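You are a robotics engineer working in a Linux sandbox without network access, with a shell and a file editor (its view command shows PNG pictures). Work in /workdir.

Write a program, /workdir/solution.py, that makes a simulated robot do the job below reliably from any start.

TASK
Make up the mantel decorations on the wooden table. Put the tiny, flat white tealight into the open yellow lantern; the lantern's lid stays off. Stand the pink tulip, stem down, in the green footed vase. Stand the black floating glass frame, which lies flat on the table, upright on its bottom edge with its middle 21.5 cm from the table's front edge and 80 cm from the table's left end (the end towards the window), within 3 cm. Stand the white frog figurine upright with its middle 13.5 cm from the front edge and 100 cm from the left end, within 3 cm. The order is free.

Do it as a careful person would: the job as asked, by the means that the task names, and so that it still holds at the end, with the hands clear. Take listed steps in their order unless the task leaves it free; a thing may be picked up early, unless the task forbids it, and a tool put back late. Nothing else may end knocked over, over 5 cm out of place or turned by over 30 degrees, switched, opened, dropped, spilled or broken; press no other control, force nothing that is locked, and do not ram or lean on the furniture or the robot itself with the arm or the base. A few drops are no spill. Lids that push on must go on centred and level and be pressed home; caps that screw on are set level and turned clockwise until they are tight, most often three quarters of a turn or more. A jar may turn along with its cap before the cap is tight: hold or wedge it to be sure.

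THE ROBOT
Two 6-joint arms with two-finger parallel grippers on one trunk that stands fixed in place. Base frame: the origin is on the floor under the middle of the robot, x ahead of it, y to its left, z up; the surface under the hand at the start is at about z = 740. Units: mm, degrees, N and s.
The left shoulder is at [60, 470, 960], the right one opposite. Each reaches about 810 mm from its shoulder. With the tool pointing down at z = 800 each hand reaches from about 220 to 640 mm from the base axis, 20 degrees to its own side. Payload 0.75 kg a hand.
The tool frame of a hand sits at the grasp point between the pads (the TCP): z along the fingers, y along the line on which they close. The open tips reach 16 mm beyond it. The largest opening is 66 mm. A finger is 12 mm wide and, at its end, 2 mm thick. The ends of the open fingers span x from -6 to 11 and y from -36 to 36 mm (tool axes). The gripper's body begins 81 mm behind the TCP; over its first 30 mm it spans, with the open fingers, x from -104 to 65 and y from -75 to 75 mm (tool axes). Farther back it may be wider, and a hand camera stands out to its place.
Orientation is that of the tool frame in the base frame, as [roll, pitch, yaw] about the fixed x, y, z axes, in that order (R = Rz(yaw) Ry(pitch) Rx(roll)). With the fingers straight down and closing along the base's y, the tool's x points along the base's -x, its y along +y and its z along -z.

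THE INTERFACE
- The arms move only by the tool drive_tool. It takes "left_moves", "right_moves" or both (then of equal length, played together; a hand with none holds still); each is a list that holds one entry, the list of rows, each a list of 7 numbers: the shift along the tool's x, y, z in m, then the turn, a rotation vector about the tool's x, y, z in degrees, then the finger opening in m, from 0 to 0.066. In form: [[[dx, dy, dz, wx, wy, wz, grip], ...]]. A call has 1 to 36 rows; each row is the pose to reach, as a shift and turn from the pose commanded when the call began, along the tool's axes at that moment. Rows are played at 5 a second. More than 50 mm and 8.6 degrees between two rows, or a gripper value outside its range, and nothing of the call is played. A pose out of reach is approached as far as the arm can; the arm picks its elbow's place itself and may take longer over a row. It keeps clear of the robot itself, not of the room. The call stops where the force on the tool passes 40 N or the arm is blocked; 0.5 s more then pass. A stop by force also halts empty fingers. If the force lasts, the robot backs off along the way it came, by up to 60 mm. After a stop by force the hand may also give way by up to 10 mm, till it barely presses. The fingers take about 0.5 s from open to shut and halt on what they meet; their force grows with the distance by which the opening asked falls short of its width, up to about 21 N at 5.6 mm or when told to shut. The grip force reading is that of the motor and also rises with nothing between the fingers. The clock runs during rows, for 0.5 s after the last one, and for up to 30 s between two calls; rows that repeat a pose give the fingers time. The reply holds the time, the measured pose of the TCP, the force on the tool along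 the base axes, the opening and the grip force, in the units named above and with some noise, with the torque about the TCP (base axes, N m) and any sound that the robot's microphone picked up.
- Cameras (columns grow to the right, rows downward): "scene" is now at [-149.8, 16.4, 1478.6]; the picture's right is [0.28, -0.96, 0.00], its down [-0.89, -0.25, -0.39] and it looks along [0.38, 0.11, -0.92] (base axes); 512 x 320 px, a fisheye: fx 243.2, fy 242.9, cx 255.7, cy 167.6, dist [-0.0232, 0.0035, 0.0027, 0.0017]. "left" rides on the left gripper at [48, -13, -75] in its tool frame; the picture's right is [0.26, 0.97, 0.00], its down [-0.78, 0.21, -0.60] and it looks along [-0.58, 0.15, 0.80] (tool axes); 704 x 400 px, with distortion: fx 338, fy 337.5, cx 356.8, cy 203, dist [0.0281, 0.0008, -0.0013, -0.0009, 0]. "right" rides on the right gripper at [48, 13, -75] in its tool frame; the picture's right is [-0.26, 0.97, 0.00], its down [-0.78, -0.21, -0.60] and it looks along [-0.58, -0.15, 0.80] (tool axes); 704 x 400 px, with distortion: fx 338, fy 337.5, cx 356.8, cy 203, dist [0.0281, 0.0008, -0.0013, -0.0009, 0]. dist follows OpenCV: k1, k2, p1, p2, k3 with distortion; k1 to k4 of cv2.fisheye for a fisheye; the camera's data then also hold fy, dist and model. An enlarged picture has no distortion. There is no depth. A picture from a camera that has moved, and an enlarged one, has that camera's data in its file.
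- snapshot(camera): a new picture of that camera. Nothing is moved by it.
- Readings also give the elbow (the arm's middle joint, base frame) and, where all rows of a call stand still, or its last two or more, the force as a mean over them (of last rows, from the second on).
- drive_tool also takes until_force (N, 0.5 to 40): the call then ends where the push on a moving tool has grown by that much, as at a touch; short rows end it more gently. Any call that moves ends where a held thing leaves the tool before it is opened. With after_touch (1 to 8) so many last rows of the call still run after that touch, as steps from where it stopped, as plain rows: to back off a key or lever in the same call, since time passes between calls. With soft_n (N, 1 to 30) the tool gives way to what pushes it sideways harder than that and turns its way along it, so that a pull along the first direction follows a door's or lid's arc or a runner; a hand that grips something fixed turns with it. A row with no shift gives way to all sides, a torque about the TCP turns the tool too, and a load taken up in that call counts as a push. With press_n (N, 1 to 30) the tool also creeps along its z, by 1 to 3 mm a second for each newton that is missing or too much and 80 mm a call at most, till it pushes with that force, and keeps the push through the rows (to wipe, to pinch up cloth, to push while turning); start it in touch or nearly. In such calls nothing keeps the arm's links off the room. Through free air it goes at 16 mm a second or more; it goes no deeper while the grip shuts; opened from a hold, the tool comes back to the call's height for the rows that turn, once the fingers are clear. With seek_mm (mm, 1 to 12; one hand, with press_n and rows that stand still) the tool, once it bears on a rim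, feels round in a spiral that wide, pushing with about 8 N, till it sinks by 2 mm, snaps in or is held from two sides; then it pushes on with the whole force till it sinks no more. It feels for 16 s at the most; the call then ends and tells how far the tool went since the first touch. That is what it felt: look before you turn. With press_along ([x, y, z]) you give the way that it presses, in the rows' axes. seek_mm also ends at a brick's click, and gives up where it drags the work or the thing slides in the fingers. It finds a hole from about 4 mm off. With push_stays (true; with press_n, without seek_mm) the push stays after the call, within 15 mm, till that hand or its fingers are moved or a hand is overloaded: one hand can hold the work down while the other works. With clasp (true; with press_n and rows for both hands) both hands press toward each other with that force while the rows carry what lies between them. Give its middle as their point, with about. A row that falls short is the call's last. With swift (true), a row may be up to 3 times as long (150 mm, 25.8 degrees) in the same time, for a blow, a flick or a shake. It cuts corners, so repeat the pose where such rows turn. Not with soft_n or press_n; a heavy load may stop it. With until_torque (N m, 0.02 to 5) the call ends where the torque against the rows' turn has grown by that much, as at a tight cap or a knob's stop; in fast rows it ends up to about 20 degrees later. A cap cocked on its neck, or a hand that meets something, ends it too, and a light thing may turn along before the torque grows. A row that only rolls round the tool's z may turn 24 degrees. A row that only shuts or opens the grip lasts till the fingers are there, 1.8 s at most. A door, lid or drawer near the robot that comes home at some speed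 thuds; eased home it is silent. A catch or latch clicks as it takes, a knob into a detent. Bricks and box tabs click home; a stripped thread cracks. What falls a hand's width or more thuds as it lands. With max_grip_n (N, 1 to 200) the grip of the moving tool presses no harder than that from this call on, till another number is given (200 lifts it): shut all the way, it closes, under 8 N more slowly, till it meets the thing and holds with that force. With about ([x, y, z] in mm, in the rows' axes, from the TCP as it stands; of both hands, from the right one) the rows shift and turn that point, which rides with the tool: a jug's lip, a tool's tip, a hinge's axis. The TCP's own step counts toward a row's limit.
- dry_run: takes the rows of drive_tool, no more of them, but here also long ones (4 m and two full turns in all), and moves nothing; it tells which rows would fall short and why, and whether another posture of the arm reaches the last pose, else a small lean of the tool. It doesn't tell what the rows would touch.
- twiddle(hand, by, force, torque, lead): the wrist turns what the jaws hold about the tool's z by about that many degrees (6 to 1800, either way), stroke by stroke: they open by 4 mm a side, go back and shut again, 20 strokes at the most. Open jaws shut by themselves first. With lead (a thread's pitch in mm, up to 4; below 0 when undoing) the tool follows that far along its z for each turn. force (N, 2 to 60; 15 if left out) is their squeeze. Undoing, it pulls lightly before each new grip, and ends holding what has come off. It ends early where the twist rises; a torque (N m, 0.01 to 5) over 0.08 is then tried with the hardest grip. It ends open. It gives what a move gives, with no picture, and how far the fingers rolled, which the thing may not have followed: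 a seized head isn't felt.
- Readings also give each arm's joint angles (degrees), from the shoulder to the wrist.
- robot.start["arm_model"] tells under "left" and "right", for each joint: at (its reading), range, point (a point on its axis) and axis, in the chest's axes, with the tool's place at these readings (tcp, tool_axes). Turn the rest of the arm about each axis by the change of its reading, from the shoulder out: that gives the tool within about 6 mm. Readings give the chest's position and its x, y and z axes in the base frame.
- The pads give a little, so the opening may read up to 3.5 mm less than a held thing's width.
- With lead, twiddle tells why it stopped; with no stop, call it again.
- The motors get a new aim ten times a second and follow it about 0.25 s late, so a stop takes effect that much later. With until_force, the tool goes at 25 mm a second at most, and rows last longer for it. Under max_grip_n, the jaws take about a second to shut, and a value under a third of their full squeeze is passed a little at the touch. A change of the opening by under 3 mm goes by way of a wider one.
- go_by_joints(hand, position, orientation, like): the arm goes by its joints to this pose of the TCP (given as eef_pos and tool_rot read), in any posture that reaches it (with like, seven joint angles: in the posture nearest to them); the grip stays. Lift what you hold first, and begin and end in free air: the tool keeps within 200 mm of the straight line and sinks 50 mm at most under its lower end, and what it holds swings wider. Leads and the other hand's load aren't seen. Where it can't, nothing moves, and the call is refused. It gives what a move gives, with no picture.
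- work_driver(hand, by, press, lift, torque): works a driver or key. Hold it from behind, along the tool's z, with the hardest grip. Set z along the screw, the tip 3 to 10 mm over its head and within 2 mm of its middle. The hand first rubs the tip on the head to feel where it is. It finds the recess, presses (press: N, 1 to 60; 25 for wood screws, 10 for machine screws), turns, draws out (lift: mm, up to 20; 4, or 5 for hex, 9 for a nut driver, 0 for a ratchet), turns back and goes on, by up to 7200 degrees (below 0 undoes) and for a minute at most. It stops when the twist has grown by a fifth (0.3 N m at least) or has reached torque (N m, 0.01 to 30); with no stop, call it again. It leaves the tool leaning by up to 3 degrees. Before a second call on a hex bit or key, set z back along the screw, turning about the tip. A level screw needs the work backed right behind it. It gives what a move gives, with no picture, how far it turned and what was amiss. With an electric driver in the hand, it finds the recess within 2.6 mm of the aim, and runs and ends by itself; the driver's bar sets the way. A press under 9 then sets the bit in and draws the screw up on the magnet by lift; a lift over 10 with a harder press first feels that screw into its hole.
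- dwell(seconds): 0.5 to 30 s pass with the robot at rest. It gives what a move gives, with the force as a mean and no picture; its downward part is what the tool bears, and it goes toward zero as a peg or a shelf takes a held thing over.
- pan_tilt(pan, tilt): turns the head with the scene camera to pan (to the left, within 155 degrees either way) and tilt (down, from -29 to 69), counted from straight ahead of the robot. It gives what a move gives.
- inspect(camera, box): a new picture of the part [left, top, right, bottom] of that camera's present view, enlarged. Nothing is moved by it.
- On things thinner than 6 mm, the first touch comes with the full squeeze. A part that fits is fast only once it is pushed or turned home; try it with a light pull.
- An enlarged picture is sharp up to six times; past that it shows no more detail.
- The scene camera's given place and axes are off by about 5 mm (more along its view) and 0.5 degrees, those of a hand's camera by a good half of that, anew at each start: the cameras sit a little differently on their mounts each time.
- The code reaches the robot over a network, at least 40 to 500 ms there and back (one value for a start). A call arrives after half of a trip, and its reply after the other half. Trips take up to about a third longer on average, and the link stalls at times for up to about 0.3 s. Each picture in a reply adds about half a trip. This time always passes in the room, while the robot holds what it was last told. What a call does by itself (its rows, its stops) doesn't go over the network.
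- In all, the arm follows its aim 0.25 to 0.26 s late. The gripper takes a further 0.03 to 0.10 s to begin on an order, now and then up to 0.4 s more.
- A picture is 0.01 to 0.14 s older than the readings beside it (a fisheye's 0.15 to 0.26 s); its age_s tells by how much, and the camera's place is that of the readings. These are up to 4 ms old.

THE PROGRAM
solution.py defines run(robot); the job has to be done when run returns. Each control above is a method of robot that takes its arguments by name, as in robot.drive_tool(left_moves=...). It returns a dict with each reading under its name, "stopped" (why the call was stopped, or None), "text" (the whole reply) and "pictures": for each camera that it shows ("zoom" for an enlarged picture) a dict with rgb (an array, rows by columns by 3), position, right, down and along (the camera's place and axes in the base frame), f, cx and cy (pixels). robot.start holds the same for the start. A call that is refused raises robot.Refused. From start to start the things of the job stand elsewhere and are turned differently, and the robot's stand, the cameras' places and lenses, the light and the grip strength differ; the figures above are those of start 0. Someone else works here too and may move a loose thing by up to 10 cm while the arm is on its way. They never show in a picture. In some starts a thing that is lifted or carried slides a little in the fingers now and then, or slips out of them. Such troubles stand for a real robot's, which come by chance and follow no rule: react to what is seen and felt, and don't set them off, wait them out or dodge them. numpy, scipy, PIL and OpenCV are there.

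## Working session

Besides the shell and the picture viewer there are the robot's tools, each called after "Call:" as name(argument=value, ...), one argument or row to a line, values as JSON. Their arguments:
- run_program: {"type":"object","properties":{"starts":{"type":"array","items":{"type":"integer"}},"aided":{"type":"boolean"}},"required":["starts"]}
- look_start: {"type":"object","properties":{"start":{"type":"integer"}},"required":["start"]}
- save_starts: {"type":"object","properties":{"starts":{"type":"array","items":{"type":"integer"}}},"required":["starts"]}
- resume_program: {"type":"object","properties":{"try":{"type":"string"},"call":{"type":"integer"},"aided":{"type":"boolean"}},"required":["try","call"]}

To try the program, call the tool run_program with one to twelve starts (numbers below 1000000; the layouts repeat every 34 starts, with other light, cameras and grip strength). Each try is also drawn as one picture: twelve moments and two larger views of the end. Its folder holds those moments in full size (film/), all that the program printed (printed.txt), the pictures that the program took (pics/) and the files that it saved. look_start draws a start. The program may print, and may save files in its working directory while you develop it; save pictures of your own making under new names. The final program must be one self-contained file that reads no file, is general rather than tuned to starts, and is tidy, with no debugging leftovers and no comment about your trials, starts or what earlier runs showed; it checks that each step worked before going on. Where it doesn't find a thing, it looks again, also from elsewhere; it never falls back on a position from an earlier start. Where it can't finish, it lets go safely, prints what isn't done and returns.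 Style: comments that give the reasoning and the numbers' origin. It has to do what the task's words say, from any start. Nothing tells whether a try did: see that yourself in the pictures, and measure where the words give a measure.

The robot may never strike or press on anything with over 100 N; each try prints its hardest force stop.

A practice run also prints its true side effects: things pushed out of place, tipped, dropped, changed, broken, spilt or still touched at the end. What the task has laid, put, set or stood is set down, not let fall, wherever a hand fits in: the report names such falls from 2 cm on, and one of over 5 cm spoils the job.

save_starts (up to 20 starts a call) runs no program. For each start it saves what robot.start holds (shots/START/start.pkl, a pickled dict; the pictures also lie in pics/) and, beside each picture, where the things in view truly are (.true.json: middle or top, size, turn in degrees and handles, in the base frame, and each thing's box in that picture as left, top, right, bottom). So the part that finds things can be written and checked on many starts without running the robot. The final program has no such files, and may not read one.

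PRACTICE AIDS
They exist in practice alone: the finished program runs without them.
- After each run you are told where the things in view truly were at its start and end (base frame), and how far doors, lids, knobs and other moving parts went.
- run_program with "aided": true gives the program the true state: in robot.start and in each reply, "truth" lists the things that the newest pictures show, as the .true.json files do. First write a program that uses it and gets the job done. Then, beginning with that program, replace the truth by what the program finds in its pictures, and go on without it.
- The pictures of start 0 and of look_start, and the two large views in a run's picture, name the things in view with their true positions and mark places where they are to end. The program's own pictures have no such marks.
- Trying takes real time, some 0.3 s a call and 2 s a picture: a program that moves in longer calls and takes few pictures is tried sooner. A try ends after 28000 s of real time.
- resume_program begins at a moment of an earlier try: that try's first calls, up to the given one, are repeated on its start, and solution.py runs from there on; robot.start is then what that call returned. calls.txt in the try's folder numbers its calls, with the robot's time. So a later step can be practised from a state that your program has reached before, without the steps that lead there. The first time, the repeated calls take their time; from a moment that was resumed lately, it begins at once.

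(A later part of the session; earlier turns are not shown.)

```bash
cd /workdir && cat src/b_shapes.py src/d_room.py
```

```text
# ------------------------------------------------------------------ shapes

def spread_on_sphere(count):
    """Evenly spread unit vectors (a Fibonacci spiral), 3 % long so that their hull fits the ball."""
    z = 1 - (2 * np.arange(count) + 1) / count
    around = np.arange(count) * np.pi * (3 - np.sqrt(5))
    return 1.03 * np.c_[np.sqrt(1 - z ** 2) * np.cos(around), np.sqrt(1 - z ** 2) * np.sin(around), z]


SPHERE = spread_on_sphere(40)
CIRCLE = np.array([rot_z(a)[:, 0] for a in range(0, 360, 10)])


def box(x, y, z):
    """The eight corners of a box with these ranges."""
    return np.array([[a, b, c] for a in x for b in y for c in z], float)


def skin(corners, spacing):
    """Points about `spacing` apart on the faces of a solid whose corners are ordered as in box."""
    grid = corners.reshape(2, 2, 2, 3)
    for axis in range(3):
        near, far = grid.take([0], axis), grid.take([1], axis)
        count = int(np.linalg.norm(far - near, axis=-1).max() / spacing) + 2
        grid = np.concatenate([near + t * (far - near) for t in np.linspace(0, 1, count)], axis)
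    outer = np.ones(grid.shape[:3], bool)
    outer[1:-1, 1:-1, 1:-1] = False
    return grid[outer]


class Shape:
    """A thing's form in its own axes: convex parts, each a colour (or None) and corner points.

    `rests` are its poses on a level surface at the origin. `girth` is half its usual thickness.
    """

    is_round = False
    pointer = (1, 0, 0)   # a direction that lies about level in every rest, and so tells the turn

    def __init__(self, parts, rests, girth):
        self.parts, self.rests, self.girth = parts, rests, girth
        self.points = np.concatenate([points for _, points in parts])
        self.middle, self.reach = self.points.mean(0), lengths(self.points).max()
        self.colours = sorted({colour for colour, _ in parts if colour})
        # About 120 probes inside the coloured parts, shared out by size, serve the coarse search.
        rng = np.random.default_rng(0)
        sizes = np.array([np.sort(np.ptp(p, axis=0))[1:].prod() * bool(c) for c, p in parts])
        self.probes = []
        for (colour, points), count in zip(parts, np.ceil(120 * sizes / sizes.sum()).astype(int)):
            a, b = rng.choice(points, (2, count))
            inner = 0.85 * (a + rng.random((count, 1)) * (b - a)) + 0.15 * points.mean(0)
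            self.probes += [(colour, point) for point in inner]


class Turned(Shape):
    """A shell that is round about z, from its outline of (radius, height) and its wall thickness."""

    is_round = True

    def __init__(self, colour, outline, wall=0.0, bare=0):
        """The first `bare` stretches of the outline do not have the colour."""
        self.outline, self.wall = np.array(outline, float), wall
        self.radius, self.height = self.outline.max(0)
        rings = [CIRCLE * r + UP * z for r, z in self.outline]
        parts = [(colour if n >= bare else None, np.r_[a, b]) for n, (a, b) in enumerate(zip(rings, rings[1:]))]
        super().__init__(parts, [Pose(np.zeros(3))], self.radius)

    def distance(self, points):
        flat = np.c_[np.hypot(points[:, 0], points[:, 1]), points[:, 2]]
        inside = flat[:, 0] < np.interp(flat[:, 1], self.outline[:, 1], self.outline[:, 0])
        return to_segments(flat, self.outline[:-1], self.outline[1:])[0].min(0) - self.wall * inside


class Limbs(Shape):
    """Chains of balls (x, y, z, radius), each chain with a colour and a flattening along z."""

    def __init__(self, chains, rests, girth):
        links = [(colour, flat, a, b) for colour, flat, balls in chains for a, b in zip(balls, balls[1:])]
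        self.starts, self.ends = (np.array([link[n] for link in links], float) for n in (2, 3))
        super().__init__([(colour, np.concatenate([SPHERE * [1, 1, flat] * r + centre for *centre, r in pair]))
                          for colour, flat, *pair in links], rests, girth)

    def distance(self, points):
        gap, along = to_segments(points, self.starts[:, :3], self.ends[:, :3])
        return (gap - self.starts[:, 3:] - along * (self.ends - self.starts)[:, 3:]).min(0)


class PictureFrame(Shape):
    """x runs across, y to the top edge and z out of the face; the origin is the middle."""

    HALF = np.array([83.5, 114.0, 15.5])
    RAIL = 17.0
    GLASS = 1.5   # the front pane's face
    FLAT = Pose(UP * HALF[2], rot_z(-90))
    STANDING = Pose(UP * HALF[1], rot_y(-90) @ rot_z(-90))

    def __init__(self):
        x, y, z = self.HALF
        rails = [box((s * x, s * (x - self.RAIL)), (-y, y), (-z, z)) for s in (1, -1)]
        rails += [box((-x, x), (s * y, s * (y - self.RAIL)), (-z, z)) for s in (1, -1)]
        # The photo's green field lies below its sky: that tells the bottom edge from the top.
        super().__init__([("black", skin(rail, 32)) for rail in rails]
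                         + [("green", box((-48, 48), (-45, 5), (0, 1))), (None, box((-x, x), (-y, y), (0, 1)))],
                         [self.FLAT, self.STANDING], 40)

    def distance(self, points):
        return to_box(points, -self.HALF, self.HALF)


# All sizes are in mm, measured on the things themselves in calibrated pictures.
LANTERN = Turned("yellow", [(52, 0), (55.5, 6), (56, 215)], wall=6)
LID = Turned("yellow", [(57, 0), (57, 10), (44, 36), (15, 55), (15, 80), (0, 96)])
VASE = Turned("green", [(42, 0), (42, 10), (32, 25), (44, 50), (53, 80), (49, 110), (33, 140), (29, 155),
                        (35, 176)], wall=4)
VASE_FLOOR = 25.0   # inside, above the table
TEALIGHT = Turned("white", [(19, 0), (19, 14), (0, 14)], bare=1)   # the metal cup mirrors the wood
FRAME = PictureFrame()

# The origin is the middle of the bloom, and x runs from the stem to it. Lying on its bloom and
# the stem's end, the tulip slopes by 3 degrees; it may lie rolled by any angle.
STEM_END = np.array([-236.0, 2.0, 0.0])
STEM = [(-234, 2, 0, 2.7), (-196, -3.5, 0, 2.7), (-156, -7, 0, 2.7), (-120, -7.7, 0, 2.7), (-80, -5, 0, 2.7),
        (-24, 0.5, 0, 2.7)]
BARE_STEM = np.array([(x, np.interp(x, *np.array(STEM).T[:2]), 0) for x in range(-230, -135, 6)])
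PETALS = ("pink", 1, [(-14, 0.5, 0, 10), (-3, 0, 0, 15), (14, 0, 0, 13.5)])
BLOOM = Limbs([PETALS], [], 15)
TULIP = Limbs([("green", 1, STEM),
               ("green", 0.25, [(-132, -10, 0, 1), (-84, -15, 0, 7), (-35, -22.5, 0, 1)]),
               ("green", 0.25, [(-110, -4, 0, 1), (-72, 6, 0, 6), (-35, 21, 0, 1)]),
               PETALS],
              [Pose(UP * 15, rot_y(-3) @ rot_x(roll)) for roll in (0, 90, 180)], 15)
TULIP.probes = Limbs([("green", 1, STEM), PETALS], [], 15).probes   # the leaves may stand on edge
TULIP.pointer = BARE_STEM.mean(0)
SWAY = Turned("pink", [(35, 176), (85, 280), (0, 290)])   # all it can sweep as it leans in the vase, by 20 degrees

# The origin is on the table under the middle of the frog, which looks along -x. It sits so far
# back that a tilt of 6 degrees tips it over. Lying, it rolls on its round body by up to 30 degrees.
FROG_HEAD = np.array([4.0, 15.0, 80.0])
FROG_LEG = [(-19, 47, 12), (-28, -16, 7)]   # the knee and the ankle of the folded leg
FROG_BELLY = np.array([1.0, 12.0, 32.0])
FROG = Limbs([("white", 1, [(*FROG_BELLY, 28), (6, 16, 53, 20), (4, 16, 83, 18), (-4, 5, 86, 10)]),
              ("white", 1, [(-1, 24, 97, 6), (9, 7, 98, 6)]),
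              ("white", 1, [(8, 27, 55, 11), (6, 35, 31, 12)]),
              ("white", 1, [(-8, 21, 17, 16), (-17, 52, 13, 11), (-27, 27, 10, 8), (-28, -20, 7, 7)]),
              ("white", 1, [(8, 0, 16, 12), (11, -26, 15, 10), (11, -53, 8, 7), (8, -49, 65, 6), (23, -49, 69, 4)]),
              ("white", 1, [(8, -2, 52, 8), (13, -42, 42, 6)])],
             [Pose(np.zeros(3))] + [Pose(UP * 29, rot_y(tilt) @ rot_z(roll)) @ Pose(-FROG_BELLY)
                                    for tilt, roll in ((92, 0), (97, -28), (-105, 0))], 45)
FROG.pointer = (0, 1, 0)

# A finger's sections as (z, inner face, outer face, half width), the faces counted from the
# half opening; then the gripper's rail, hand camera, side block, motor and wrist. Tool axes.
FINGER_SECTIONS = [(16, 0, 2, 5), (0, 0.5, 8, 10), (-20, 2.5, 17, 17), (-48, 6, 27, 28), (-78, 7, 27, 21)]
FINGER = [np.concatenate([box((-w, w), (inner, outer), [z]) for z, inner, outer, w in pair])
          for pair in zip(FINGER_SECTIONS, FINGER_SECTIONS[1:])]
GRIPPER = [box((-22, 17), (-76, 76), (-100, -75)), box((17, 62), (-24, 24), (-100, -70)),
           box((-112, -60), (-22, 22), (-135, -95)), box((-60, 15), (-22, 22), (-135, -95)),
           box((-35, 35), (-35, 35), (-215, -135))]
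HAND_CAMERA = np.array([48.0, 0.0, -75.0])
FINGERTIP = 16.0     # beyond the TCP
LINK_RADIUS = 38.0   # of the forearm and the upper arm
TABLE_TOP = skin(box((300, 800), (-950, 650), (TABLE_Z, TABLE_Z)), 100)   # roughly, for any stand of the robot
PLATE = np.array([(-200.0, -610, 600), (178, 610, 830)])   # the robot's base plate, in the base frame

# The back of the table belongs to other things, which the cameras do not follow. These boxes
# keep the hands off them: (mm from the front edge), (mm from the left end), height.
KEEP_OUT = [((294, 900), (450, 508), 88),       # cream candle
            ((315, 900), (330, 490), 122),      # green candle, and both flames
            ((305, 900), (0, 260), 160),        # clock
            ((362, 900), (1055, 1120), 235),    # wooden frame, which stands at a slant
            ((350, 900), (1120, 1180), 235),
            ((338, 900), (1180, 1245), 235),
            ((270, 900), (1280, 1800), 40),     # sponge
            ((410, 900), (1480, 1800), 150),    # printer
            ((480, 900), (0, 1800), 250),       # bottle and photo stand
            ((600, 900), (0, 1800), 1500),      # shelf
            ((-600, 900), (-600, -200), 1500)]  # wall with the window
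CLEAR_TOP = skin(box((0, 330), (-1750, 0), (0, 0)), 60)   # the front of the table, from its front left corner
KEEP_OUT_CORNERS = [np.array([depth, from_left, (-100, height)], float).T for depth, from_left, height in KEEP_OUT]


def both_fingers(points, opening):
    one = points + [0, opening / 2, 0]
    return [one, one * [1, -1, 1]]


def arm_parts(arm, fingers_only=False):
    """The convex parts of an arm as it stands, in the base frame."""
    elbow, wrist, tcp, axes = chain(arm.side, arm.q)
    tool = Pose(tcp, axes)
    parts = [tool.apply(finger) for part in FINGER for finger in both_fingers(part, arm.width)]
    if not fingers_only:
        joints = [SPHERE * (LINK_RADIUS + 8) + joint for joint in (shoulder(arm.side), elbow, wrist)]
        parts += [tool.apply(part) for part in GRIPPER] + [np.r_[a, b] for a, b in zip(joints, joints[1:])]
    return parts


# ---------------------------------------------------------------- planning

ROOMY = 18.0      # a gap that needs no bettering: the hand strays by a few mm when it goes slowly
TIGHT = 3.0       # the least gap that is accepted
OPEN_AIR = 45.0   # from this gap on, the hand may swing and go fast
STEP = 16.0       # between the poses of a way that are checked
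STRAY = np.array([100.0, 100.0, 0.0])   # how far someone else may move a thing
LIFT = np.array([0, -1.0, 0, 0, 0, 0])  # a degree at the shoulder, up and back: some 8 mm at the hand
FINGER_SKIN = np.unique(np.concatenate([skin(part, 11) for part in FINGER]).round(), axis=0)
GRIPPER_SKIN = np.concatenate([skin(part, 18) for part in GRIPPER])


class Way(NamedTuple):
    """A way between a pose of the tool and open air."""

    pose: Pose
    path: list   # joint angles, from the pose outwards in steps of STEP
    gap: float
    merit: float


class Mover:
    """Plans for one arm, with its fingers at an opening and perhaps a load held with some grasp."""

    def __init__(self, scene, side, opening, spared=(), load=None, grasp=None):
        """Fingers and load may touch the table; the `spared` things too, but only the load if there is one."""
        self.scene, self.side, self.spared, self.load = scene, side, spared, load
        self.shunned = []   # obstacles besides the scene's things
        self.body = np.concatenate([GRIPPER_SKIN, *both_fingers(FINGER_SKIN, opening)])
        self.first_free = 10 + len(self.body) if load else 0   # of the points in `gaps`
        if load:   # where it touches something already, the points next to those keep it from going on
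            points = load.shape.points[::3]
            clear = scene.room(load.pose.apply(points), load) > TIGHT + 2
            self.body = np.concatenate([self.body, grasp.local(points[clear])])

    def gaps(self, q):
        """The least distances (mm, up to 60) of arm and load: to what they must not touch, and to all."""
        elbow, wrist, tcp, axes = chain(self.side, q)
        links = elbow + np.outer(np.arange(10) / 9, wrist - elbow)
        points = np.concatenate([links, Pose(tcp, axes).apply(self.body)])
        radii = np.r_[[LINK_RADIUS] * 10, np.zeros(len(self.body))]
        heights = points[:, 2] - radii - TABLE_Z
        hard, soft = [60.0, heights[:10 + len(GRIPPER_SKIN)].min()], [heights.min()]
        for thing in self.scene.known() + self.shunned:
            near = np.flatnonzero(lengths(points - thing.pose.position) - radii < thing.shape.reach + 60)
            if len(near) and thing is not self.load:
                gap = thing.shape.distance(thing.pose.local(points[near])) - radii[near]
                soft.append(gap.min())
                hard.append(gap[near < self.first_free].min(initial=60) if thing in self.spared else gap.min())
        on_table = self.scene.table.local(points) * [1, -1, 1]
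        extent = np.array([(min(column) - 100, max(column) + 100) for column in on_table[::8].T.tolist()]).T
        for low, high in KEEP_OUT_CORNERS:
            if np.all(low < extent[1]) and np.all(high > extent[0]):
                hard.append((to_box(on_table, low, high) - radii).min())
        # The robot itself: upper arm, forearm, both pedestals and the head's mast. Its own parts
        # move together, so half the gap will do. It guards the pedestals up to a radius of 114 mm
        # (says dry_run) and its plate, both by its readings, which are up to 10 mm off there.
        posts = np.array([shoulder("left"), shoulder("right"), (-170, 0, 1500)])
        gap = to_segments(points[10:][self.body[:, 2] > -135][::2], np.array([elbow, elbow, *posts]),
                          np.array([shoulder(self.side), wrist, *posts * [1, 1, 0]]))[0]
        hard.append(2 * (gap.min(1) - [60, 40, 122, 122, 90]).min())
        hard.append((to_box(points, *PLATE) - radii).min() - 10)
        # Up to 35 degrees from where the arm has balked it counts as tight, so that a retry differs.
        wary = [TIGHT + 1 + 0.4 * np.abs(q - balk).max() for balk in self.scene.arms[self.side].balks]
        return min(hard + wary), min(hard + soft)

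    def out_from(self, q, direction):
        """The way from the joint angles q towards open air, as far as the arm reaches.

        Fingers that straddle a thing, or point down, first draw back along themselves.
        """
        start = pose = Pose(*forward(self.side, q))
        drawing = start.axes[2, 2] < -0.7 or self.spared and not self.load
        path, gap, free = [q], 60.0, self.gaps(q)[1]
        while free < OPEN_AIR and len(path) < 28:
            pose = backed_off(pose, STEP) if drawing and len(path) == 1 else pose.shifted(direction * STEP)
            step = straight(self.side, path[-1], *pose)
            if step is None:
                break
            here, then = self.gaps(step[-1])
            if 0.75 * OPEN_AIR < then < free + 1:   # what is still near, such as the arm itself, stays so
                break
            path.append(step[-1])
            gap, free = min(gap, here), then
        return Way(start, path, gap, min(gap, ROOMY) - (OPEN_AIR - min(free, OPEN_AIR)) / 3)

    def best_out(self, q, directions=None, enough=ROOMY):
        """Of the ways out, the best: upwards, back along the fingers, or up and towards the robot."""
        tcp, axes = forward(self.side, q)
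        homewards = unit((shoulder(self.side) - tcp) * [1, 1, 0])
        best = None
        for direction in directions or (UP, -axes[:, 2], unit(UP - [0.3, 0, 0]), unit(UP + 0.4 * homewards)):
            way = self.out_from(q, direction)
            if best is None or way.merit > best.merit + 0.5:
                best = way
            if best.merit >= enough - 0.5:
                break
        return best

    def to_the_top(self, path):
        """A path continued upwards, while that is free, till no thing can be moved into the hand's way."""
        if self.load is self.scene.frog:   # heavy and smooth: a fall is the greater risk
            return path
        zones = [(thing.points().min(0) - STRAY, thing.points().max(0) + STRAY)
                 for thing in self.scene.known() if thing is not self.load]
        while True:
            q, pose = path[-1], Pose(*forward(self.side, path[-1]))
            if all(to_box(pose.apply(self.body), *zone).min() >= ROOMY for zone in zones):
                return path
            # Where straight up would near a stop or straighten the wrist, the shoulder lifts the arm as it is.
            step = straight(self.side, q, *pose.shifted(STEP * UP))
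            q = step[-1] if step and posture_cost(step[-1]) < posture_cost(q) + 0.25 else q + 2 * LIFT
            if self.gaps(q)[1] < 30 or q[1] < JOINT_RANGE[1, 0] + 14:
                return path
            path = [*path, q]

    def best_way(self, options, directions=None):
        """The best way to any of the (tool pose, cost in mm of gap) on offer; None if all are too tight."""
        ranked = []
        for pose, cost in options:
            q = inverse(self.side, *pose, PARK)
            if q is not None:
                gap = min(self.gaps(q)[0], ROOMY)
                if gap >= TIGHT:
                    ranked.append((gap, cost + posture_cost(q), q))
        best = None
        for gap, cost, q in sorted(ranked, key=lambda entry: entry[1] - entry[0]):
            if best is not None and gap - cost <= best.merit:
                break
            way = self.best_out(q, directions, gap)
            way = way._replace(gap=min(way.gap, gap), merit=min(way.merit, gap) - cost)
            if (best is None or way.merit > best.merit) and min(way.gap, self.gaps(way.path[-1])[1]) >= TIGHT:
                best = way
        return best and best._replace(path=self.to_the_top(best.path))

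    def trace(self, q, poses):
        """The joint path from q straight through some tool poses, and its least gap; or None."""
        path = [q]
        for pose in poses:
            step = straight(self.side, path[-1], *pose)
            if step is None:
                return None
            path += step
        return path, min(self.gaps(q)[0] for q in path[1:])

    def route(self, start, goal):
        """A joint path through open air: direct, with the arm raised, or by a detour."""
        need = min(28.0, self.gaps(start)[1] - 2, self.gaps(goal)[1] - 2)
        rng = np.random.default_rng(0)
        detours = [[start + a * LIFT, goal + b * LIFT] for a, b in
                   ((0, 0), (10, 0), (0, 10), (10, 10), (25, 10), (10, 25), (25, 25))]
        detours += [[start + a * LIFT, PARK, goal + a * LIFT] for a in (0, 10, 25)]
        detours += [[start + a * LIFT, (start + goal) / 2 + 15 * LIFT + rng.normal(0, 25, 6), goal + b * LIFT]
                    for a, b in rng.choice([0, 10, 25], (200, 2))]
        for detour in detours:
            stops = [start, *np.clip(detour, JOINT_RANGE[:, 0] + 5, JOINT_RANGE[:, 1] - 5), goal]
            path = [q for a, b in zip(stops, stops[1:]) for q in joint_line(a, b, 2.0)]
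            if all(self.gaps(q)[1] >= need for q in path[4::5] + path):
                return path
        raise Trouble(f"the {self.side} arm finds no free route")


def backed_off(pose, distance):
    return pose.shifted(-distance * pose.axes[:, 2])


def posture_cost(q):
    """In mm of gap: for a twisted wrist, a joint near its stop, and a straight elbow or wrist."""
    to_stop = np.minimum(q - JOINT_RANGE[:, 0], JOINT_RANGE[:, 1] - q).min()
    return (0.012 * np.abs(q[3:] - [0, 50, 0]).sum() + 0.5 * max(0, 14 - to_stop)
            + 0.2 * max(0, 55 - q[2]) + 0.3 * max(0, 20 - abs(q[4])))
```

```bash
cd /workdir && cat src/e_plans.py; cat dev/off.py; cat dev/wrap.py; ls runs/057_start243 runs/057_start243/pics | head -100
```

```text
# The task's places: mm from the front edge and from the left end.
FRAME_PLACE = (215, 800)
FROG_PLACE = (135, 1000)
BLOOM_OPENING = 44.0   # 7 mm on each side of the bloom
LEG_OPENING = 36.0     # and of the frog's knee


class NoRoom(Trouble):
    """No grasp leaves the hand enough room."""


class Pick(NamedTuple):
    """How to take a thing up."""

    side: str
    grasp: Pose      # of the tool, in the thing's frame
    opening: float   # to come in with
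    way: Way
    merit: float


def sides_by_nearness(point):
    return sorted(MIRROR, key=lambda side: norm(shoulder(side) - point))


def choose_pick(scene, thing, opening, grasp_sets, placing, hope=ROOMY - 2):
    """The pick with the most room both for taking a thing and for what follows.

    `grasp_sets` holds (cost, grasps); the grasps of a set are alike for what follows.
    placing(pick) gives the merit of that, which is `hope` at best, or None.
    """
    best = None
    for rank, side in enumerate(sides_by_nearness(thing.pose.position)):
        mover = Mover(scene, side, opening, [thing])
        for cost, grasps in sorted(grasp_sets, key=lambda entry: entry[0]):
            cost += 4 * rank
            if best is not None and ROOMY - 2 + hope - cost <= best.merit:
                break
            way = mover.best_way([(thing.pose @ grasp, 0) for grasp in grasps])
            if way is None or best is not None and way.merit + hope - cost <= best.merit:
                continue
            pick = Pick(side, thing.pose.inverse() @ way.pose, opening, way, way.merit - cost)
            merit = placing(pick)
            if merit is not None and (best is None or pick.merit + merit > best.merit):
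                best = pick._replace(merit=pick.merit + merit)
    if best is None:
        raise NoRoom(f"no hand has room to take the {thing.name} to its place")
    return best


def cramped(scene, planner):
    """Whether a pick would leave less than 7 mm: the hand and the things are each known to 3 mm."""
    try:
        return planner(scene).way.gap < 7
    except NoRoom:
        return True


def pinch(tips, axes):
    """The tool's pose with its fingertips' middle at a point."""
    return Pose(np.asarray(tips, float) - FINGERTIP * axes[:, 2], axes)


def corner_dip(lean):
    """How far a leaning fingertip's corner reaches past its middle; it is 10 to 12 mm wide."""
    return 6 * abs(np.sin(np.radians(lean)))


def hiding(scene, tool):
    """The cost, up to 5 mm of gap, of a hand that reaches in from the head's side and so hides its load."""
    return 20 * max(0, unit(tool.axes[:2, 2]) @ unit((tool.position - scene.eyes.whole.position)[:2]) - 0.75)


def tealight_grasps(lean):
    """With the tips 3 mm off the table."""
    return [pinch(UP * (3 + corner_dip(lean)), rot_z(yaw) @ rot_y(lean) @ DOWN) for yaw in range(0, 360, 15)]


def tealight_pick(scene):
    """From above. A lean at the pick is the lean at the lantern."""
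    grasp_sets = [(0.12 * abs(lean), tealight_grasps(lean)) for lean in (0, 10, -10, 20, -20, 30, -30)]

    def placing(pick):
        way = tealight_drop(scene, pick.side, pick.grasp)
        return way and way.merit

    return choose_pick(scene, scene.tealight, 56, grasp_sets, placing)


def tealight_drop(scene, side, grasp):
    """The hand does not fit into the lantern: the tealight is let go level, as far in as leaves the fingers room."""
    rim = scene.lantern.pose.position + UP * LANTERN.height
    options = [(Pose(rim - UP * depth, rot_z(spin)) @ grasp, 0.45 * (25 - depth))
               for depth in (25, 15, 5) for spin in range(0, 360, 15)]
    return Mover(scene, side, 2 * TEALIGHT.radius + 6, (), scene.tealight, grasp).best_way(options)


def tulip_pick(scene):
    """By the bloom: the stem below the leaves goes deep into the vase, and between them fingers catch.

    The tips go as far past the bloom's middle as the table allows, 11 mm at the most.
    """
    tulip = scene.tulip
    level = rot_z(heading(tulip.pose.axes[:, 0]))
    grasp_sets = []
    for along, lean, roll, flip in product((0, -7), (0, 10, -10, 20, -20, 30), (0, 8, -8, 15, -15), (0, 180)):
        pose = pinch(tulip.pose.apply([along, 0, 0]), level @ rot_x(roll) @ rot_y(-lean) @ rot_z(flip) @ DOWN)
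        lowest = min(pose.apply(finger)[:, 2].min() for finger in both_fingers(FINGER[0], BLOOM_OPENING))
        past = min(11, (lowest - TABLE_Z - 1.5) / -pose.axes[2, 2])
        if past > 5.5:
            grasp_sets.append((0.1 * abs(lean) + 0.25 * abs(roll) - 0.3 * along,
                               [tulip.pose.inverse() @ backed_off(pose, -past)]))

    def placing(pick):
        if pick.side != sides_by_nearness(scene.vase.pose.position)[0]:   # the other hand is to watch
            return None
        way = tulip_insertion(scene, pick.side, pick.grasp)
        return way and way.merit

    return choose_pick(scene, tulip, BLOOM_OPENING, grasp_sets, placing)


def off_the_bloom(tool):
    """Back, then up: the tulip may lean after the fingers, and a sideways push on it would lever the vase over.

    Fingers that point upwards come level on the way, or the wrist would meet its stop.
    """
    back, along = backed_off(tool, 70), tool.axes[:, 2]
    return [back, back.shifted(70 * UP).turned(turn(np.cross(UP, along) * max(0, 90 - angle_between(along, UP))))]


def tulip_insertion(scene, side, grasp):
    """Straight down till the stem's end is 2 mm over the vase's floor, the leaves centred in the neck."""
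    floor = scene.vase.pose.position + UP * (VASE_FLOOR + 2)
    upright = Pose(np.array([0, 5, -STEM_END[0]]), rot_y(-90))
    releaser = Mover(scene, side, WIDE, [scene.tulip])
    options = []
    for spin in range(0, 360, 10):
        pose = Pose(floor, rot_z(spin)) @ upright @ grasp
        q = inverse(side, *pose, PARK)
        back = None if q is None else releaser.trace(q, off_the_bloom(pose))
        if back is not None and back[1] >= TIGHT:
            options.append((pose, max(0, ROOMY - back[1]) + hiding(scene, pose)))
    return Mover(scene, side, 30, [scene.vase], scene.tulip, grasp).best_way(options, [UP])


def laying(scene, thing, side, grasp, opening, spots):
    """The way down to the best of some (pose on the table, cost) for a held thing."""
    options = [(pose @ grasp, cost + hiding(scene, pose @ grasp) * (thing is scene.frog)) for pose, cost in spots]
    return Mover(scene, side, opening, (), thing, grasp).best_way(options)


def pick_to_lay(scene, thing, opening, grasp_sets, spots):
    def placing(pick):
        way = laying(scene, thing, pick.side, pick.grasp, opening, spots)
        return way and way.merit

    return choose_pick(scene, thing, opening, grasp_sets, placing)


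def anywhere(scene, thing, start):
    """Poses all over the free front of the table, for a thing that lies as at `start`."""
    lying = start.shifted(-at_height(start.position, TABLE_Z))
    yaws = [0] if thing.shape.is_round else range(0, 360, 30)
    poses = [Pose(scene.on_table(depth, from_left), rot_z(yaw)) @ lying
             for depth, from_left, yaw in product(range(40, 281, 40), range(100, 1400, 50), yaws)]
    return [pose for pose in poses if abs(scene.table.local(pose.apply(thing.shape.points))[:, 0] - 150).max() < 130]


def berths(scene, thing, start, side, grasps, poses=None):
    """Spots (pose, cost) where a thing that comes from `start` leaves room to spare for one of some grasps."""
    taker = Mover(scene, side, WIDE, [thing])
    spots = []
    for pose in anywhere(scene, thing, start) if poses is None else poses:
        if scene.room(pose.apply(thing.shape.points[::8]), thing).min() < ROOMY:
            continue
        postures = [inverse(side, *pose @ grasp, PARK) for grasp in grasps]
        room = max((min(taker.gaps(q)[0], 30) - posture_cost(q) for q in postures if q is not None), default=0)
        if room > 10:
            spots.append((pose, (30 - room) / 2 + 0.02 * norm(pose.position - start.position)))
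    return sorted(spots, key=lambda spot: spot[1])[:80]


def tealight_berths(scene, start):
    return berths(scene, scene.tealight, start, sides_by_nearness(scene.lantern.pose.position)[0],
                  tealight_grasps(0)[::3])


def tealight_side_pick(scene):
    """With the hand leaning far over, to fetch the tealight from between taller things."""
    grasp_sets = [(0.1 * abs(lean), tealight_grasps(lean)) for lean in (40, -40, 50, -50, 60, -60)]
    return pick_to_lay(scene, scene.tealight, 50, grasp_sets, tealight_berths(scene, scene.tealight.pose))


def tulip_berths(scene, start):
    level = Pose(start.position + 4 * UP, rot_z(heading(start.axes[:, 0])))
    grasps = [start.inverse() @ level @ Pose(np.zeros(3), rot_z(flip) @ DOWN) for flip in (0, 180)]
    return berths(scene, scene.tulip, start, sides_by_nearness(scene.vase.pose.position)[0], grasps)


def stem_pick(scene):
    """By the bare stem, to lay the tulip elsewhere. It lies so low that the tips go to the table."""
    tulip = scene.tulip
    level = rot_z(heading(tulip.pose.axes[:, 0]))
    grasp_sets = []
    for along in (-150, -170, -190, -210):   # the nearer to the bloom, the better it is balanced
        spot = tulip.pose.apply([along, np.interp(along, *np.array(STEM).T[:2]), 0])
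        for lean in (0, 15, -15, 30, 45):
            tips = at_height(spot, TABLE_Z + corner_dip(lean))
            grasp_sets.append((0.1 * abs(lean) + 0.08 * (-150 - along),
                               [tulip.pose.inverse() @ pinch(tips, level @ rot_y(-lean) @ rot_z(flip) @ DOWN)
                                for flip in (0, 180)]))
    return pick_to_lay(scene, tulip, 26, grasp_sets, tulip_berths(scene, tulip.pose))


def rail_grasps(rail, lean, aside=0):
    """A rail, by its angle from the top one, is pinched from the face's side with one fingertip 2 mm off the glass."""
    tips = (aside, FRAME.HALF[int(rail % 180 == 0)] - FRAME.RAIL / 2, FRAME.GLASS + 2 + corner_dip(lean))
    return [Pose(np.zeros(3), rot_z(rail)) @ pinch(tips, rot_y(lean) @ rot_z(flip) @ DOWN) for flip in (0, 180)]


def frame_pick(scene):
    grasp_sets = [(0.1 * abs(lean) + 0.15 * abs(aside), [grasp])
                  for lean, aside in product(range(-30, 31, 10), (0, 25, -25)) for grasp in rail_grasps(0, lean, aside)]
    return pick_to_carry(scene, scene.frame, 40, grasp_sets, frame_carry)


def frame_pull_pick(scene):
    """By any rail, to pull the lying frame to where its top rail can be taken."""
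    grasp_sets = [(0.1 * abs(lean), rail_grasps(rail, lean))
                  for rail, lean in product((0, 90, 180, 270), (0, 20, -20))]
    return pick_to_carry(scene, scene.frame, 40, grasp_sets, frame_pull)


class Carry(NamedTuple):
    """A low way for a held thing to just above its place, where it is to end, and the merit."""

    path: list
    goal: Pose
    merit: float


def best_carry(scene, side, thing, grasp, width, q, options):
    """The best of (the thing's poses on its way, its goal, cost)."""
    holder, releaser = Mover(scene, side, width, (), thing, grasp), Mover(scene, side, WIDE, [thing])
    best, hope = None, min(holder.gaps(q)[0], ROOMY) - 3
    for poses, goal, cost in sorted(options, key=lambda option: option[2]):
        if best is not None and hope - cost <= best.merit:
            break
        there = holder.trace(q, [pose @ grasp for pose in poses])
        if there is None or there[1] < TIGHT:
            continue
        away = releaser.trace(there[0][-1], [goal @ grasp, backed_off(goal @ grasp, 50)])
        if away is not None and away[1] >= TIGHT:
            merit = min(there[1], away[1], ROOMY) - cost - max(posture_cost(q) for q in there[0][::3])
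            if best is None or merit > best.merit:
                best = Carry(there[0], goal, merit)
    return best


def pick_to_carry(scene, thing, opening, grasp_sets, planner):
    def placing(pick):
        carry = planner(scene, pick.side, pick.grasp, pick.way.path[0], thing.pose)
        return carry and carry.merit

    room = np.clip(scene.room(thing.points(), thing).min(), TIGHT, ROOMY)   # no low way has more than its start
    return choose_pick(scene, thing, opening, grasp_sets, placing, room - 2)


def frame_pull(scene, side, grasp, q, start):
    """Straight away from the frame's middle, so that it trails behind the fingers, and not over the table's edge."""
    outwards = start.axes @ unit(grasp.position * [1, 1, 0])
    poses = [start.shifted(outwards * pull) for pull in range(20, 161, 10)]
    spots = berths(scene, scene.frame, start, side, rail_grasps(0, 0) + rail_grasps(0, 20),
                   [pose for pose in poses if scene.table.local(pose.position)[0] > FRAME.HALF[1] + 10])
    return best_carry(scene, side, scene.frame, grasp, FRAME.RAIL, q, [([pose], pose, cost) for pose, cost in spots])


def frame_carry(scene, side, grasp, q, start):
    """Raise the frame about its bottom edge, then take it to its place 6 mm above the table.

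    Held by one rail, the frame can hang but not stick out level, so its bottom edge stays on
    the table up to 60 degrees. It slides along its own length only: a sideways drag would turn
    it in the fingers. Sliding keeps the wrist, which ends 22 cm before it, clear of the robot;
    it goes with the cosine, so that the hand never has to reach farther than at the grasp.
    """
    place = scene.on_table(*FRAME_PLACE)
    across, top = start.axes[:, 0], start.axes[:, 1]
    edge = start.apply(-FRAME.HALF * [0, 1, 1])
    ahead = np.cross(UP, across)
    raised = angle_between(ahead, top)
    wanted = float(np.clip((place - edge) @ ahead + FRAME.HALF[2], 0, 200)) * (raised < 60)
    options = []
    for slide in {wanted, wanted * 0.6, wanted * 0.3}:
        rise = [start.turned(turn(across * (90 - raised) * t), edge)
                .shifted(ahead * slide * (1 - np.cos(t * np.pi / 2)) + UP * 6 * np.clip(3 * t - 2, 0, 1))
                for t in np.arange(1, 10) / 9]
        for swing in (0, 15, -15, 30, -30):
            goal = Pose(place, scene.table.axes @ rot_z(swing)) @ FRAME.STANDING
            for height, cost in ((6, 0), (130, 8)):   # the second passes over the frog
                over = [pose.shifted(UP * (TABLE_Z + FRAME.HALF[1] + height - pose.position[2]))
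                        for pose in (rise[-1], goal)]
                options.append((rise + over + [goal.shifted(UP * 6)], goal,
                                cost + 0.25 * abs(swing) + 0.03 * (wanted - slide)))
    return best_carry(scene, side, scene.frame, grasp, FRAME.RAIL, q, options)


def frog_spots(scene):
    """At its place, best facing the front and with room behind it in case it falls.

    It leans forwards by 3 degrees, which is the middle of the range that it settles from.
    """
    place = scene.on_table(*FROG_PLACE) + 2 * UP
    behind = skin(box((40, 130), (-50, 60), (25, 25)), 25)
    poses = {yaw: Pose(place, scene.table.axes @ rot_z(yaw) @ rot_y(-3)) for yaw in range(-180, 180, 15)}
    return [(pose, 0.04 * abs(yaw) + 0.2 * max(0, 25 - scene.room(pose.apply(behind), scene.frog).min()))
            for yaw, pose in poses.items()]


def low_carry(spots):
    """A planner that keeps the frog low over the table where the way is free, so that a slip does no harm."""
    def plan(scene, side, grasp, q, start):
        options = [([start.shifted(UP * height), goal.shifted(UP * height), goal.shifted(UP * 15)], goal,
                    cost + 0.08 * (height - 15)) for (goal, cost), height in product(spots, (15, 60, 130, 260))]
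        return best_carry(scene, side, scene.frog, grasp, 40, q, options)

    return plan


def frog_pick(scene):
    """By the round head, which is over its centre of mass; best from above, and from the face to the back."""
    grasp_sets = [(0.15 * abs(lean) + min(0.2 * abs(twist), 5),
                   [Pose(FROG_HEAD, rot_z(twist) @ rot_x(lean) @ rot_z(flip) @ DOWN)])
                  for lean in range(-60, 61, 15) for twist in (0, 20, -20, 90, 55, -55) for flip in (90, -90)]
    return pick_to_carry(scene, scene.frog, WIDE, grasp_sets, low_carry(frog_spots(scene)[::2]))


def lying_frog_grasps(pose, lean, twist=0):
    """By the sides of the head. The hand leans towards the crown, by what it will point down once that is up."""
    crownwards = Pose(pose.apply(FROG_HEAD), rot_z(heading(pose.axes[:, 2]) + twist))
    return [pose.inverse() @ crownwards @ Pose(np.zeros(3), rot_y(lean) @ rot_z(flip) @ DOWN) for flip in (0, 180)]


def frog_raising_pick(scene):
    grasp_sets = [(rank + 0.25 * abs(twist), [grasp]) for rank, lean in enumerate((45, 30, 60, 15, 0))
                  for twist in (0, 15, -15) for grasp in lying_frog_grasps(scene.frog.pose, lean, twist)]
    return pick_to_lay(scene, scene.frog, WIDE, grasp_sets, frog_spots(scene))


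def frog_berths(scene, start):
    """Where there is room to stand it up. A turn costs, as the hand has to make it close to the table."""
    spots = berths(scene, scene.frog, start, sides_by_nearness(start.position)[0], lying_frog_grasps(start, 15))
    return [(pose, cost + 0.03 * norm(turn_vector(pose.axes @ start.axes.T))) for pose, cost in spots][:30]


def frog_leg_pick(scene):
    """By the folded leg, which is on top when the frog lies on its back, to pull it out of a tight spot."""
    pose = scene.frog.pose
    level = rot_z(heading(pose.axes[:, 2]) + 90)
    fingers = np.concatenate(both_fingers(FINGER_SKIN, LEG_OPENING))
    grasp_sets = []
    for spot, lean, roll, flip in product(FROG_LEG, range(-45, 46, 15), (0, 15, -15, 30, -30), (0, 180)):
        tool = pinch(pose.apply(spot), level @ rot_x(roll) @ rot_y(lean) @ rot_z(flip) @ DOWN)
        grasp = pose.inverse() @ backed_off(tool, -9)
        if FROG.distance(grasp.apply(fingers)).min() > 1.5:
            grasp_sets.append((0.1 * abs(lean) + 0.2 * abs(roll), [grasp]))
    return pick_to_carry(scene, scene.frog, LEG_OPENING, grasp_sets, low_carry(frog_berths(scene, pose)))


def viewpoint(scene, side, eye, point):
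    """The way to where the hand camera is at `eye` and sees a point.

    It sees from 5 to 66 degrees off the fingers, and past their tips from 35 degrees on.
    """
    sight = point - eye
    aim = rot_z(heading(sight)) @ rot_y(angle_between(sight, UP))
    options = [(Pose(eye, aim @ rot_z(roll) @ rot_y(off)) @ Pose(-HAND_CAMERA), 0.1 * (48 - off))
               for off in (48, 30, 15) for roll in range(0, 360, 30)]
    return Mover(scene, side, WIDE).best_way(options, [UP])
import sys,pickle,glob,os
exec(open('/workdir/src/a_core.py').read())
for f in sorted(glob.glob('/workdir/src/[b-y]_*.py')): exec(compile(open(f).read(),f,'exec'))
np.set_printoptions(linewidth=200,suppress=True,precision=1)
def mk(d):
    v=View.__new__(View); v.__dict__.update(d); return v
def mont(ims,cols):
    h=max(i.shape[0] for i in ims); w=max(i.shape[1] for i in ims)
    rows=(len(ims)+cols-1)//cols
    M=np.zeros((rows*h,cols*w,3),np.uint8)
    for i,im in enumerate(ims): M[i//cols*h:i//cols*h+im.shape[0],i%cols*w:i%cols*w+im.shape[1]]=im
    return M
def save(name,im): cv2.imwrite('/workdir/pics/'+name+'.png',np.ascontiguousarray(im[:,:,::-1]))
def plane(v,O,A,B,ra,rb,s=2.5,grid=20,gamma=1.0):
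    a=np.arange(ra[0],ra[1],1/s); b=np.arange(rb[0],rb[1],1/s)
    P=O+a[None,:,None]*A+b[:,None,None]*B
    im=sample(v.rgb,v.pixels(P.reshape(-1,3)).reshape(len(b),len(a),2))
    im=((im/255.)**gamma*255).astype(np.uint8); o=im.copy()
    for x in range(int(np.ceil(ra[0]/grid))*grid,ra[1],grid):
        c=int((x-ra[0])*s); cv2.line(o,(c,0),(c,len(b)),(255,0,0) if x==0 else (0,255,255),1)
    for x in range(int(np.ceil(rb[0]/grid))*grid,rb[1],grid):
        c=int((x-rb[0])*s); cv2.line(o,(0,c),(len(a),c),(255,0,0) if x==0 else (0,255,255),1)
    im=cv2.addWeighted(im,0.65,o,0.35,0)
    for x in range(int(np.ceil(ra[0]/grid))*grid,ra[1],grid): cv2.putText(im,str(x),(int((x-ra[0])*s)+1,10),0,0.35,(255,255,0))
    for x in range(int(np.ceil(rb[0]/grid))*grid,rb[1],grid): cv2.putText(im,str(x),(0,int((x-rb[0])*s)-1),0,0.35,(255,255,0))
    return im
def load_look(run,n):
    d=pickle.load(open(f'/workdir/runs/{run}/look_{n:04d}.pkl','rb'))
    v=dict(d['view']); v['rgb']=cv2.imdecode(v['rgb'],1); d['view']=mk(v)
    d['look']=Look(d['view'],d['wood'],d['parts']); return d
def fake_arms():
    from types import SimpleNamespace as NS
    return {k:NS(balks=[]) for k in MIRROR}
def scene_from(d):
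    S=Scene.__new__(Scene); S.arms=fake_arms()
    S.things=[Thing("lantern", LANTERN), Thing("lid", LID), Thing("vase", VASE), Thing("frame", FRAME),Thing("frog", FROG), Thing("tulip", TULIP), Thing("tealight", TEALIGHT)]
    S.lantern,S.lid,S.vase,S.frame,S.frog,S.tulip,S.tealight=S.things
    for t in S.things:
        p,t.resting=d['things'][t.name]; t.pose=p and Pose(*p)
    S.table=d['table'] and Pose(*d['table']); return S
def outline(im,view,parts,col=(255,0,255)):
    m=cover(view,parts,0).astype(np.uint8); cs,_=cv2.findContours(m,cv2.RETR_LIST,cv2.CHAIN_APPROX_NONE); cv2.drawContours(im,cs,-1,col,1); return im
def drawn(d,S=None):
    S=S or scene_from(d); im=d['view'].rgb.copy()
    for t in S.known(): outline(im,d['view'],t.parts())
    return outline(im,d['view'],d['parts'],(0,255,255))


# ===== development wrapper
import time as _time, pickle as _pk, traceback as _tb
np.set_printoptions(linewidth=200,suppress=True,precision=1)
_S={'truth':{}, 't':0, 'n':0, 'calls':0, 'ind':0}
_LOG=open('log.txt','w')
_NAMES={'tealight':'tealight','lantern':'ceramic lantern','vase':'footed vase','tulip':'silk tulip','frame':'floating frame','frog':'frog figurine'}
class _Proxy:
    def __init__(s,r): s._r=r
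    def __getattr__(s,k):
        v=getattr(s._r,k)
        if k in('start','Refused'): return v
        def f(**kw):
            o=v(**kw); _S['t']=o.get('time',_S['t']); _S['calls']+=1
            if o.get('stopped'): _log('STOPPED',k,o['stopped'])
            for line in o.get('text','').split('\n'):
                if any(w in line.lower() for w in('sound','thud','heard','click')): _log('SOUND',line[:150])
            for t in o.get('truth') or []:
                if t['name']=='floating frame' and t['centre'][0]>575 and t['centre'][2]==854 and t['yaw']==78: continue
                old=_S['truth'].get(t['name']); _S['truth'][t['name']]=t
                if old and t['name'] in _NAMES.values() and 'centre' in t and (norm(np.subtract(old['centre'],t['centre']))>2.5 or abs(old['tilt']-t['tilt'])>2) and not (_S.get('job') and _S['job'].hold and _NAMES[_S['job'].hold.thing.name]==t['name']):
                    _log('   truth',t['name'],old['centre'],'->',t['centre'],'yaw',t['yaw'],'tilt',t['tilt'])
            return o
        return f
def _log(*a): print('%5.0f #%d'%(_S['t'],_S['calls']),' '*_S['ind'],*a,flush=True,file=_LOG)
def _mid(th):
    if th.name=='frog': return th.pose.apply([0,0,49.5])
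    if th.name=='tulip': return th.pose.apply([-105,-1,0])
    return th.pose.position
def _err(th):
    t=_S['truth'].get(_NAMES.get(th.name))
    if th.pose is None: return 'NONE'
    return _mid(th)[:2]-t['centre'][:2] if t else _mid(th)[:2]
def _patch():
    rd=Arm._read
    def _read(a,reply): rd(a,reply); a.force=np.array(reply[a.side+"_wrist_force"],float)
    Arm._read=_read
    def trace(cls,name,fmt=lambda r:r,args=lambda *a:''):
        f=getattr(cls,name) if isinstance(cls,type) else globals()[name]
        def g(*a,**k):
            t0=_time.time(); _S['ind']+=1
            try: r=f(*a,**k)
            except Trouble as e: _S['ind']-=1; _log(name,'TROUBLE',e); raise
            _S['ind']-=1; _log(name,args(*a),'->',fmt(r),'(%.0fs)'%(_time.time()-t0)); return r
        if isinstance(cls,type): setattr(cls,name,g)
        else: globals()[name]=g
    way=lambda w: w and 'gap %.0f tilt %.0f n%d q%s'%(w.gap,angle_between(w.pose.axes[:,2],-UP),len(w.path),np.round(w.path[0]).astype(int).tolist())
    for n in('tealight_done','tulip_done','frame_done','frog_done','put_tealight','put_tulip','put_frame','put_frog','recover','set_down','stand_frog','look_at_tulip','look_at_frog'): trace(Job,n)
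    trace(Job,'come_in',args=lambda s,a,m,w,t,*r:f'{t.name} {way(w)} miss {a.tcp-w.pose.position} F {a.force}')
    trace(Job,'take',lambda h:f'{h.arm.side} w {h.width:.1f} grasp {h.grasp.position}')
    trace(Job,'release',args=lambda *a:str([_S['truth'].get('frog figurine',{}).get(k) for k in ('centre','tilt')]));
    sg=Arm.set_grip
    def set_grip(a,o,squeeze=200):
        t0=_S['truth'].get('frog figurine',{}); r=sg(a,o,squeeze); t=_S['truth'].get('frog figurine',{})
        if t and norm(a.tcp-t['centre'])<70 and (o or squeeze<200): _log('   grip %.0f/%d'%(o,squeeze),'frog',t0.get('centre'),t0.get('tilt'),'->',t['centre'],t['tilt'],'z %.1f'%a.tcp[2])
        return r
    Arm.set_grip=set_grip
    1; trace(Job,'look_down',lambda r:r is not None)
    trace(Scene,'held_tulip',lambda p:p and f'mid {p.apply([-105,-1,0])} tilt {angle_between(p.axes[:,0],UP):.0f}',lambda s,l:f'was {_mid(s.tulip)} true {[_S["truth"].get("silk tulip",{}).get(k) for k in ("centre","tilt")]}')
    trace(Scene,'held_frog',lambda p:p and 'back %.1f side %.1f c %s'%(np.degrees(np.arctan2(-p.axes[2,0],p.axes[2,2])),np.degrees(p.axes[2,1]),p.apply([0,0,49.5])),lambda s,l:f'true {[_S["truth"].get("frog figurine",{}).get(k) for k in ("centre","tilt")]}')
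    up=Scene.update; pend=[]
    def update(s,th,looks):
        before=th.pose; up(s,th,looks); e=_err(th)
        moved=0 if before is None or th.pose is None else norm(th.pose.position-before.position)
        if th.name!='lid' and (isinstance(e,str) or (_S['truth'] and norm(e-_S.setdefault('e'+th.name,e))>3.5) or moved>4 or before is None) or th.name=='lid' and moved>6: _log('   upd',th.name,'seen' if th.seen else 'hidden','err' if _S['truth'] else 'at',e,'moved %.0f'%moved,'' if th.pose is None else 'yaw %.0f'%heading(th.pose.axes[:,0]))
    Scene.update=update
    lk=Scene._look
    def look(s,cam,view,parts):
        _S['n']+=1
        d=dict(view.__dict__); d['rgb']=cv2.imencode('.png',view.rgb)[1]
        _pk.dump(dict(cam=cam,view=d,parts=parts,wood=s.wood.get(cam),truth=dict(_S['truth']),things={t.name:(t.pose and tuple(t.pose),t.resting) for t in s.things},table=tuple(s.table) if hasattr(s,'table') else None,arms={k:(a.q,a.width) for k,a in s.arms.items()},cal=(s.eyes.error,{k:(a.zero,a.mount,a.drift,a.grip) for k,a in s.arms.items()}),woods=s.wood),open('look_%04d.pkl'%_S['calls'],'wb'))
        return lk(s,cam,view,parts)
    Scene._look=look
    fo=Arm.follow
    def follow(a,path,*r,**k):
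        fo(a,path,*r,**k); e=a.q-path[-1]
        if abs(e).max()>2.5 or norm(a.force)>26: _log('   follow miss',a.side,e,'F',a.force,'q',np.round(a.q))
        h=_S.get('job') and _S['job'].hold
        if h and h.arm is a:
            t=_S['truth'].get(_NAMES[h.thing.name])
            if t:
                l=a.pose.local(t['centre']); o=_S.get('held')
                if o is None or o[0] is not h or norm(l-o[1])>3: _log('   held',h.thing.name,'in tool',l,'tilt',t['tilt'],'w',a.width,'z',round(a.tcp[2])); _S['held']=(h,l)
    Arm.follow=follow
    ca=Eyes.calibrate
    def cal(s):
        r=ca(s); _log('calib rms %.2f n%d'%(r,len(s.sightings)),s.error,[(a.zero,a.mount[:3]) for a in s.arms.values()]); return r
    Eyes.calibrate=cal
    ji=Job.__init__
    def jinit(s,e): ji(s,e); _S['job']=s
    Job.__init__=jinit
    si=Scene.__init__
    def init(s,e):
        si(s,e); t=_S['truth'].get('framing table'); _log('table',s.table.position[:2],'%.2f'%heading(s.table.axes[:,0]),'true',t and np.array(t['top'][:2])+[-320,900])
    Scene.__init__=init
_run=run
def run(robot):
    _patch(); t0=_time.time()
    try: _run(_Proxy(robot))
    except Exception: print(_tb.format_exc())
    _log('real %.0f'%(_time.time()-t0)); _LOG.close()
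runs/057_start243:
calls.txt
film
film.png
log.txt
look_0003.pkl
look_0013.pkl
look_0014.pkl
look_0015.pkl
look_0018.pkl
look_0020.pkl
look_0021.pkl
look_0023.pkl
look_0024.pkl
look_0035.pkl
look_0036.pkl
look_0037.pkl
look_0040.pkl
look_0042.pkl
look_0043.pkl
look_0045.pkl
look_0046.pkl
look_0057.pkl
look_0058.pkl
look_0059.pkl
look_0062.pkl
look_0064.pkl
look_0065.pkl
look_0067.pkl
look_0068.pkl
look_0079.pkl
look_0080.pkl
look_0081.pkl
look_0084.pkl
look_0086.pkl
look_0090.pkl
look_0092.pkl
look_0097.pkl
look_0099.pkl
look_0102.pkl
look_0104.pkl
look_0105.pkl
look_0107.pkl
look_0108.pkl
look_0120.pkl
look_0121.pkl
look_0122.pkl
pics
printed.txt
solution.py

runs/057_start243/pics:
316_scene.json
316_scene.png
317_zoom.json
317_zoom.png
318_zoom.json
318_zoom.png
319_zoom.json
319_zoom.png
320_zoom.json
320_zoom.png
321_zoom.json
321_zoom.png
322_zoom.json
322_zoom.png
323_zoom.json
323_zoom.png
324_zoom.json
324_zoom.png
325_zoom.json
325_zoom.png
326_zoom.json
326_zoom.png
327_zoom.json
327_zoom.png
328_zoom.json
328_zoom.png
332_left.json
332_left.png
333_zoom.json
333_zoom.png
334_zoom.json
334_zoom.png
335_left.json
335_left.png
336_zoom.json
336_zoom.png
337_zoom.json
337_zoom.png
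338_zoom.json
338_zoom.png
340_zoom.json
340_zoom.png
341_zoom.json
341_zoom.png
342_zoom.json
342_zoom.png
343_zoom.json
343_zoom.png
```

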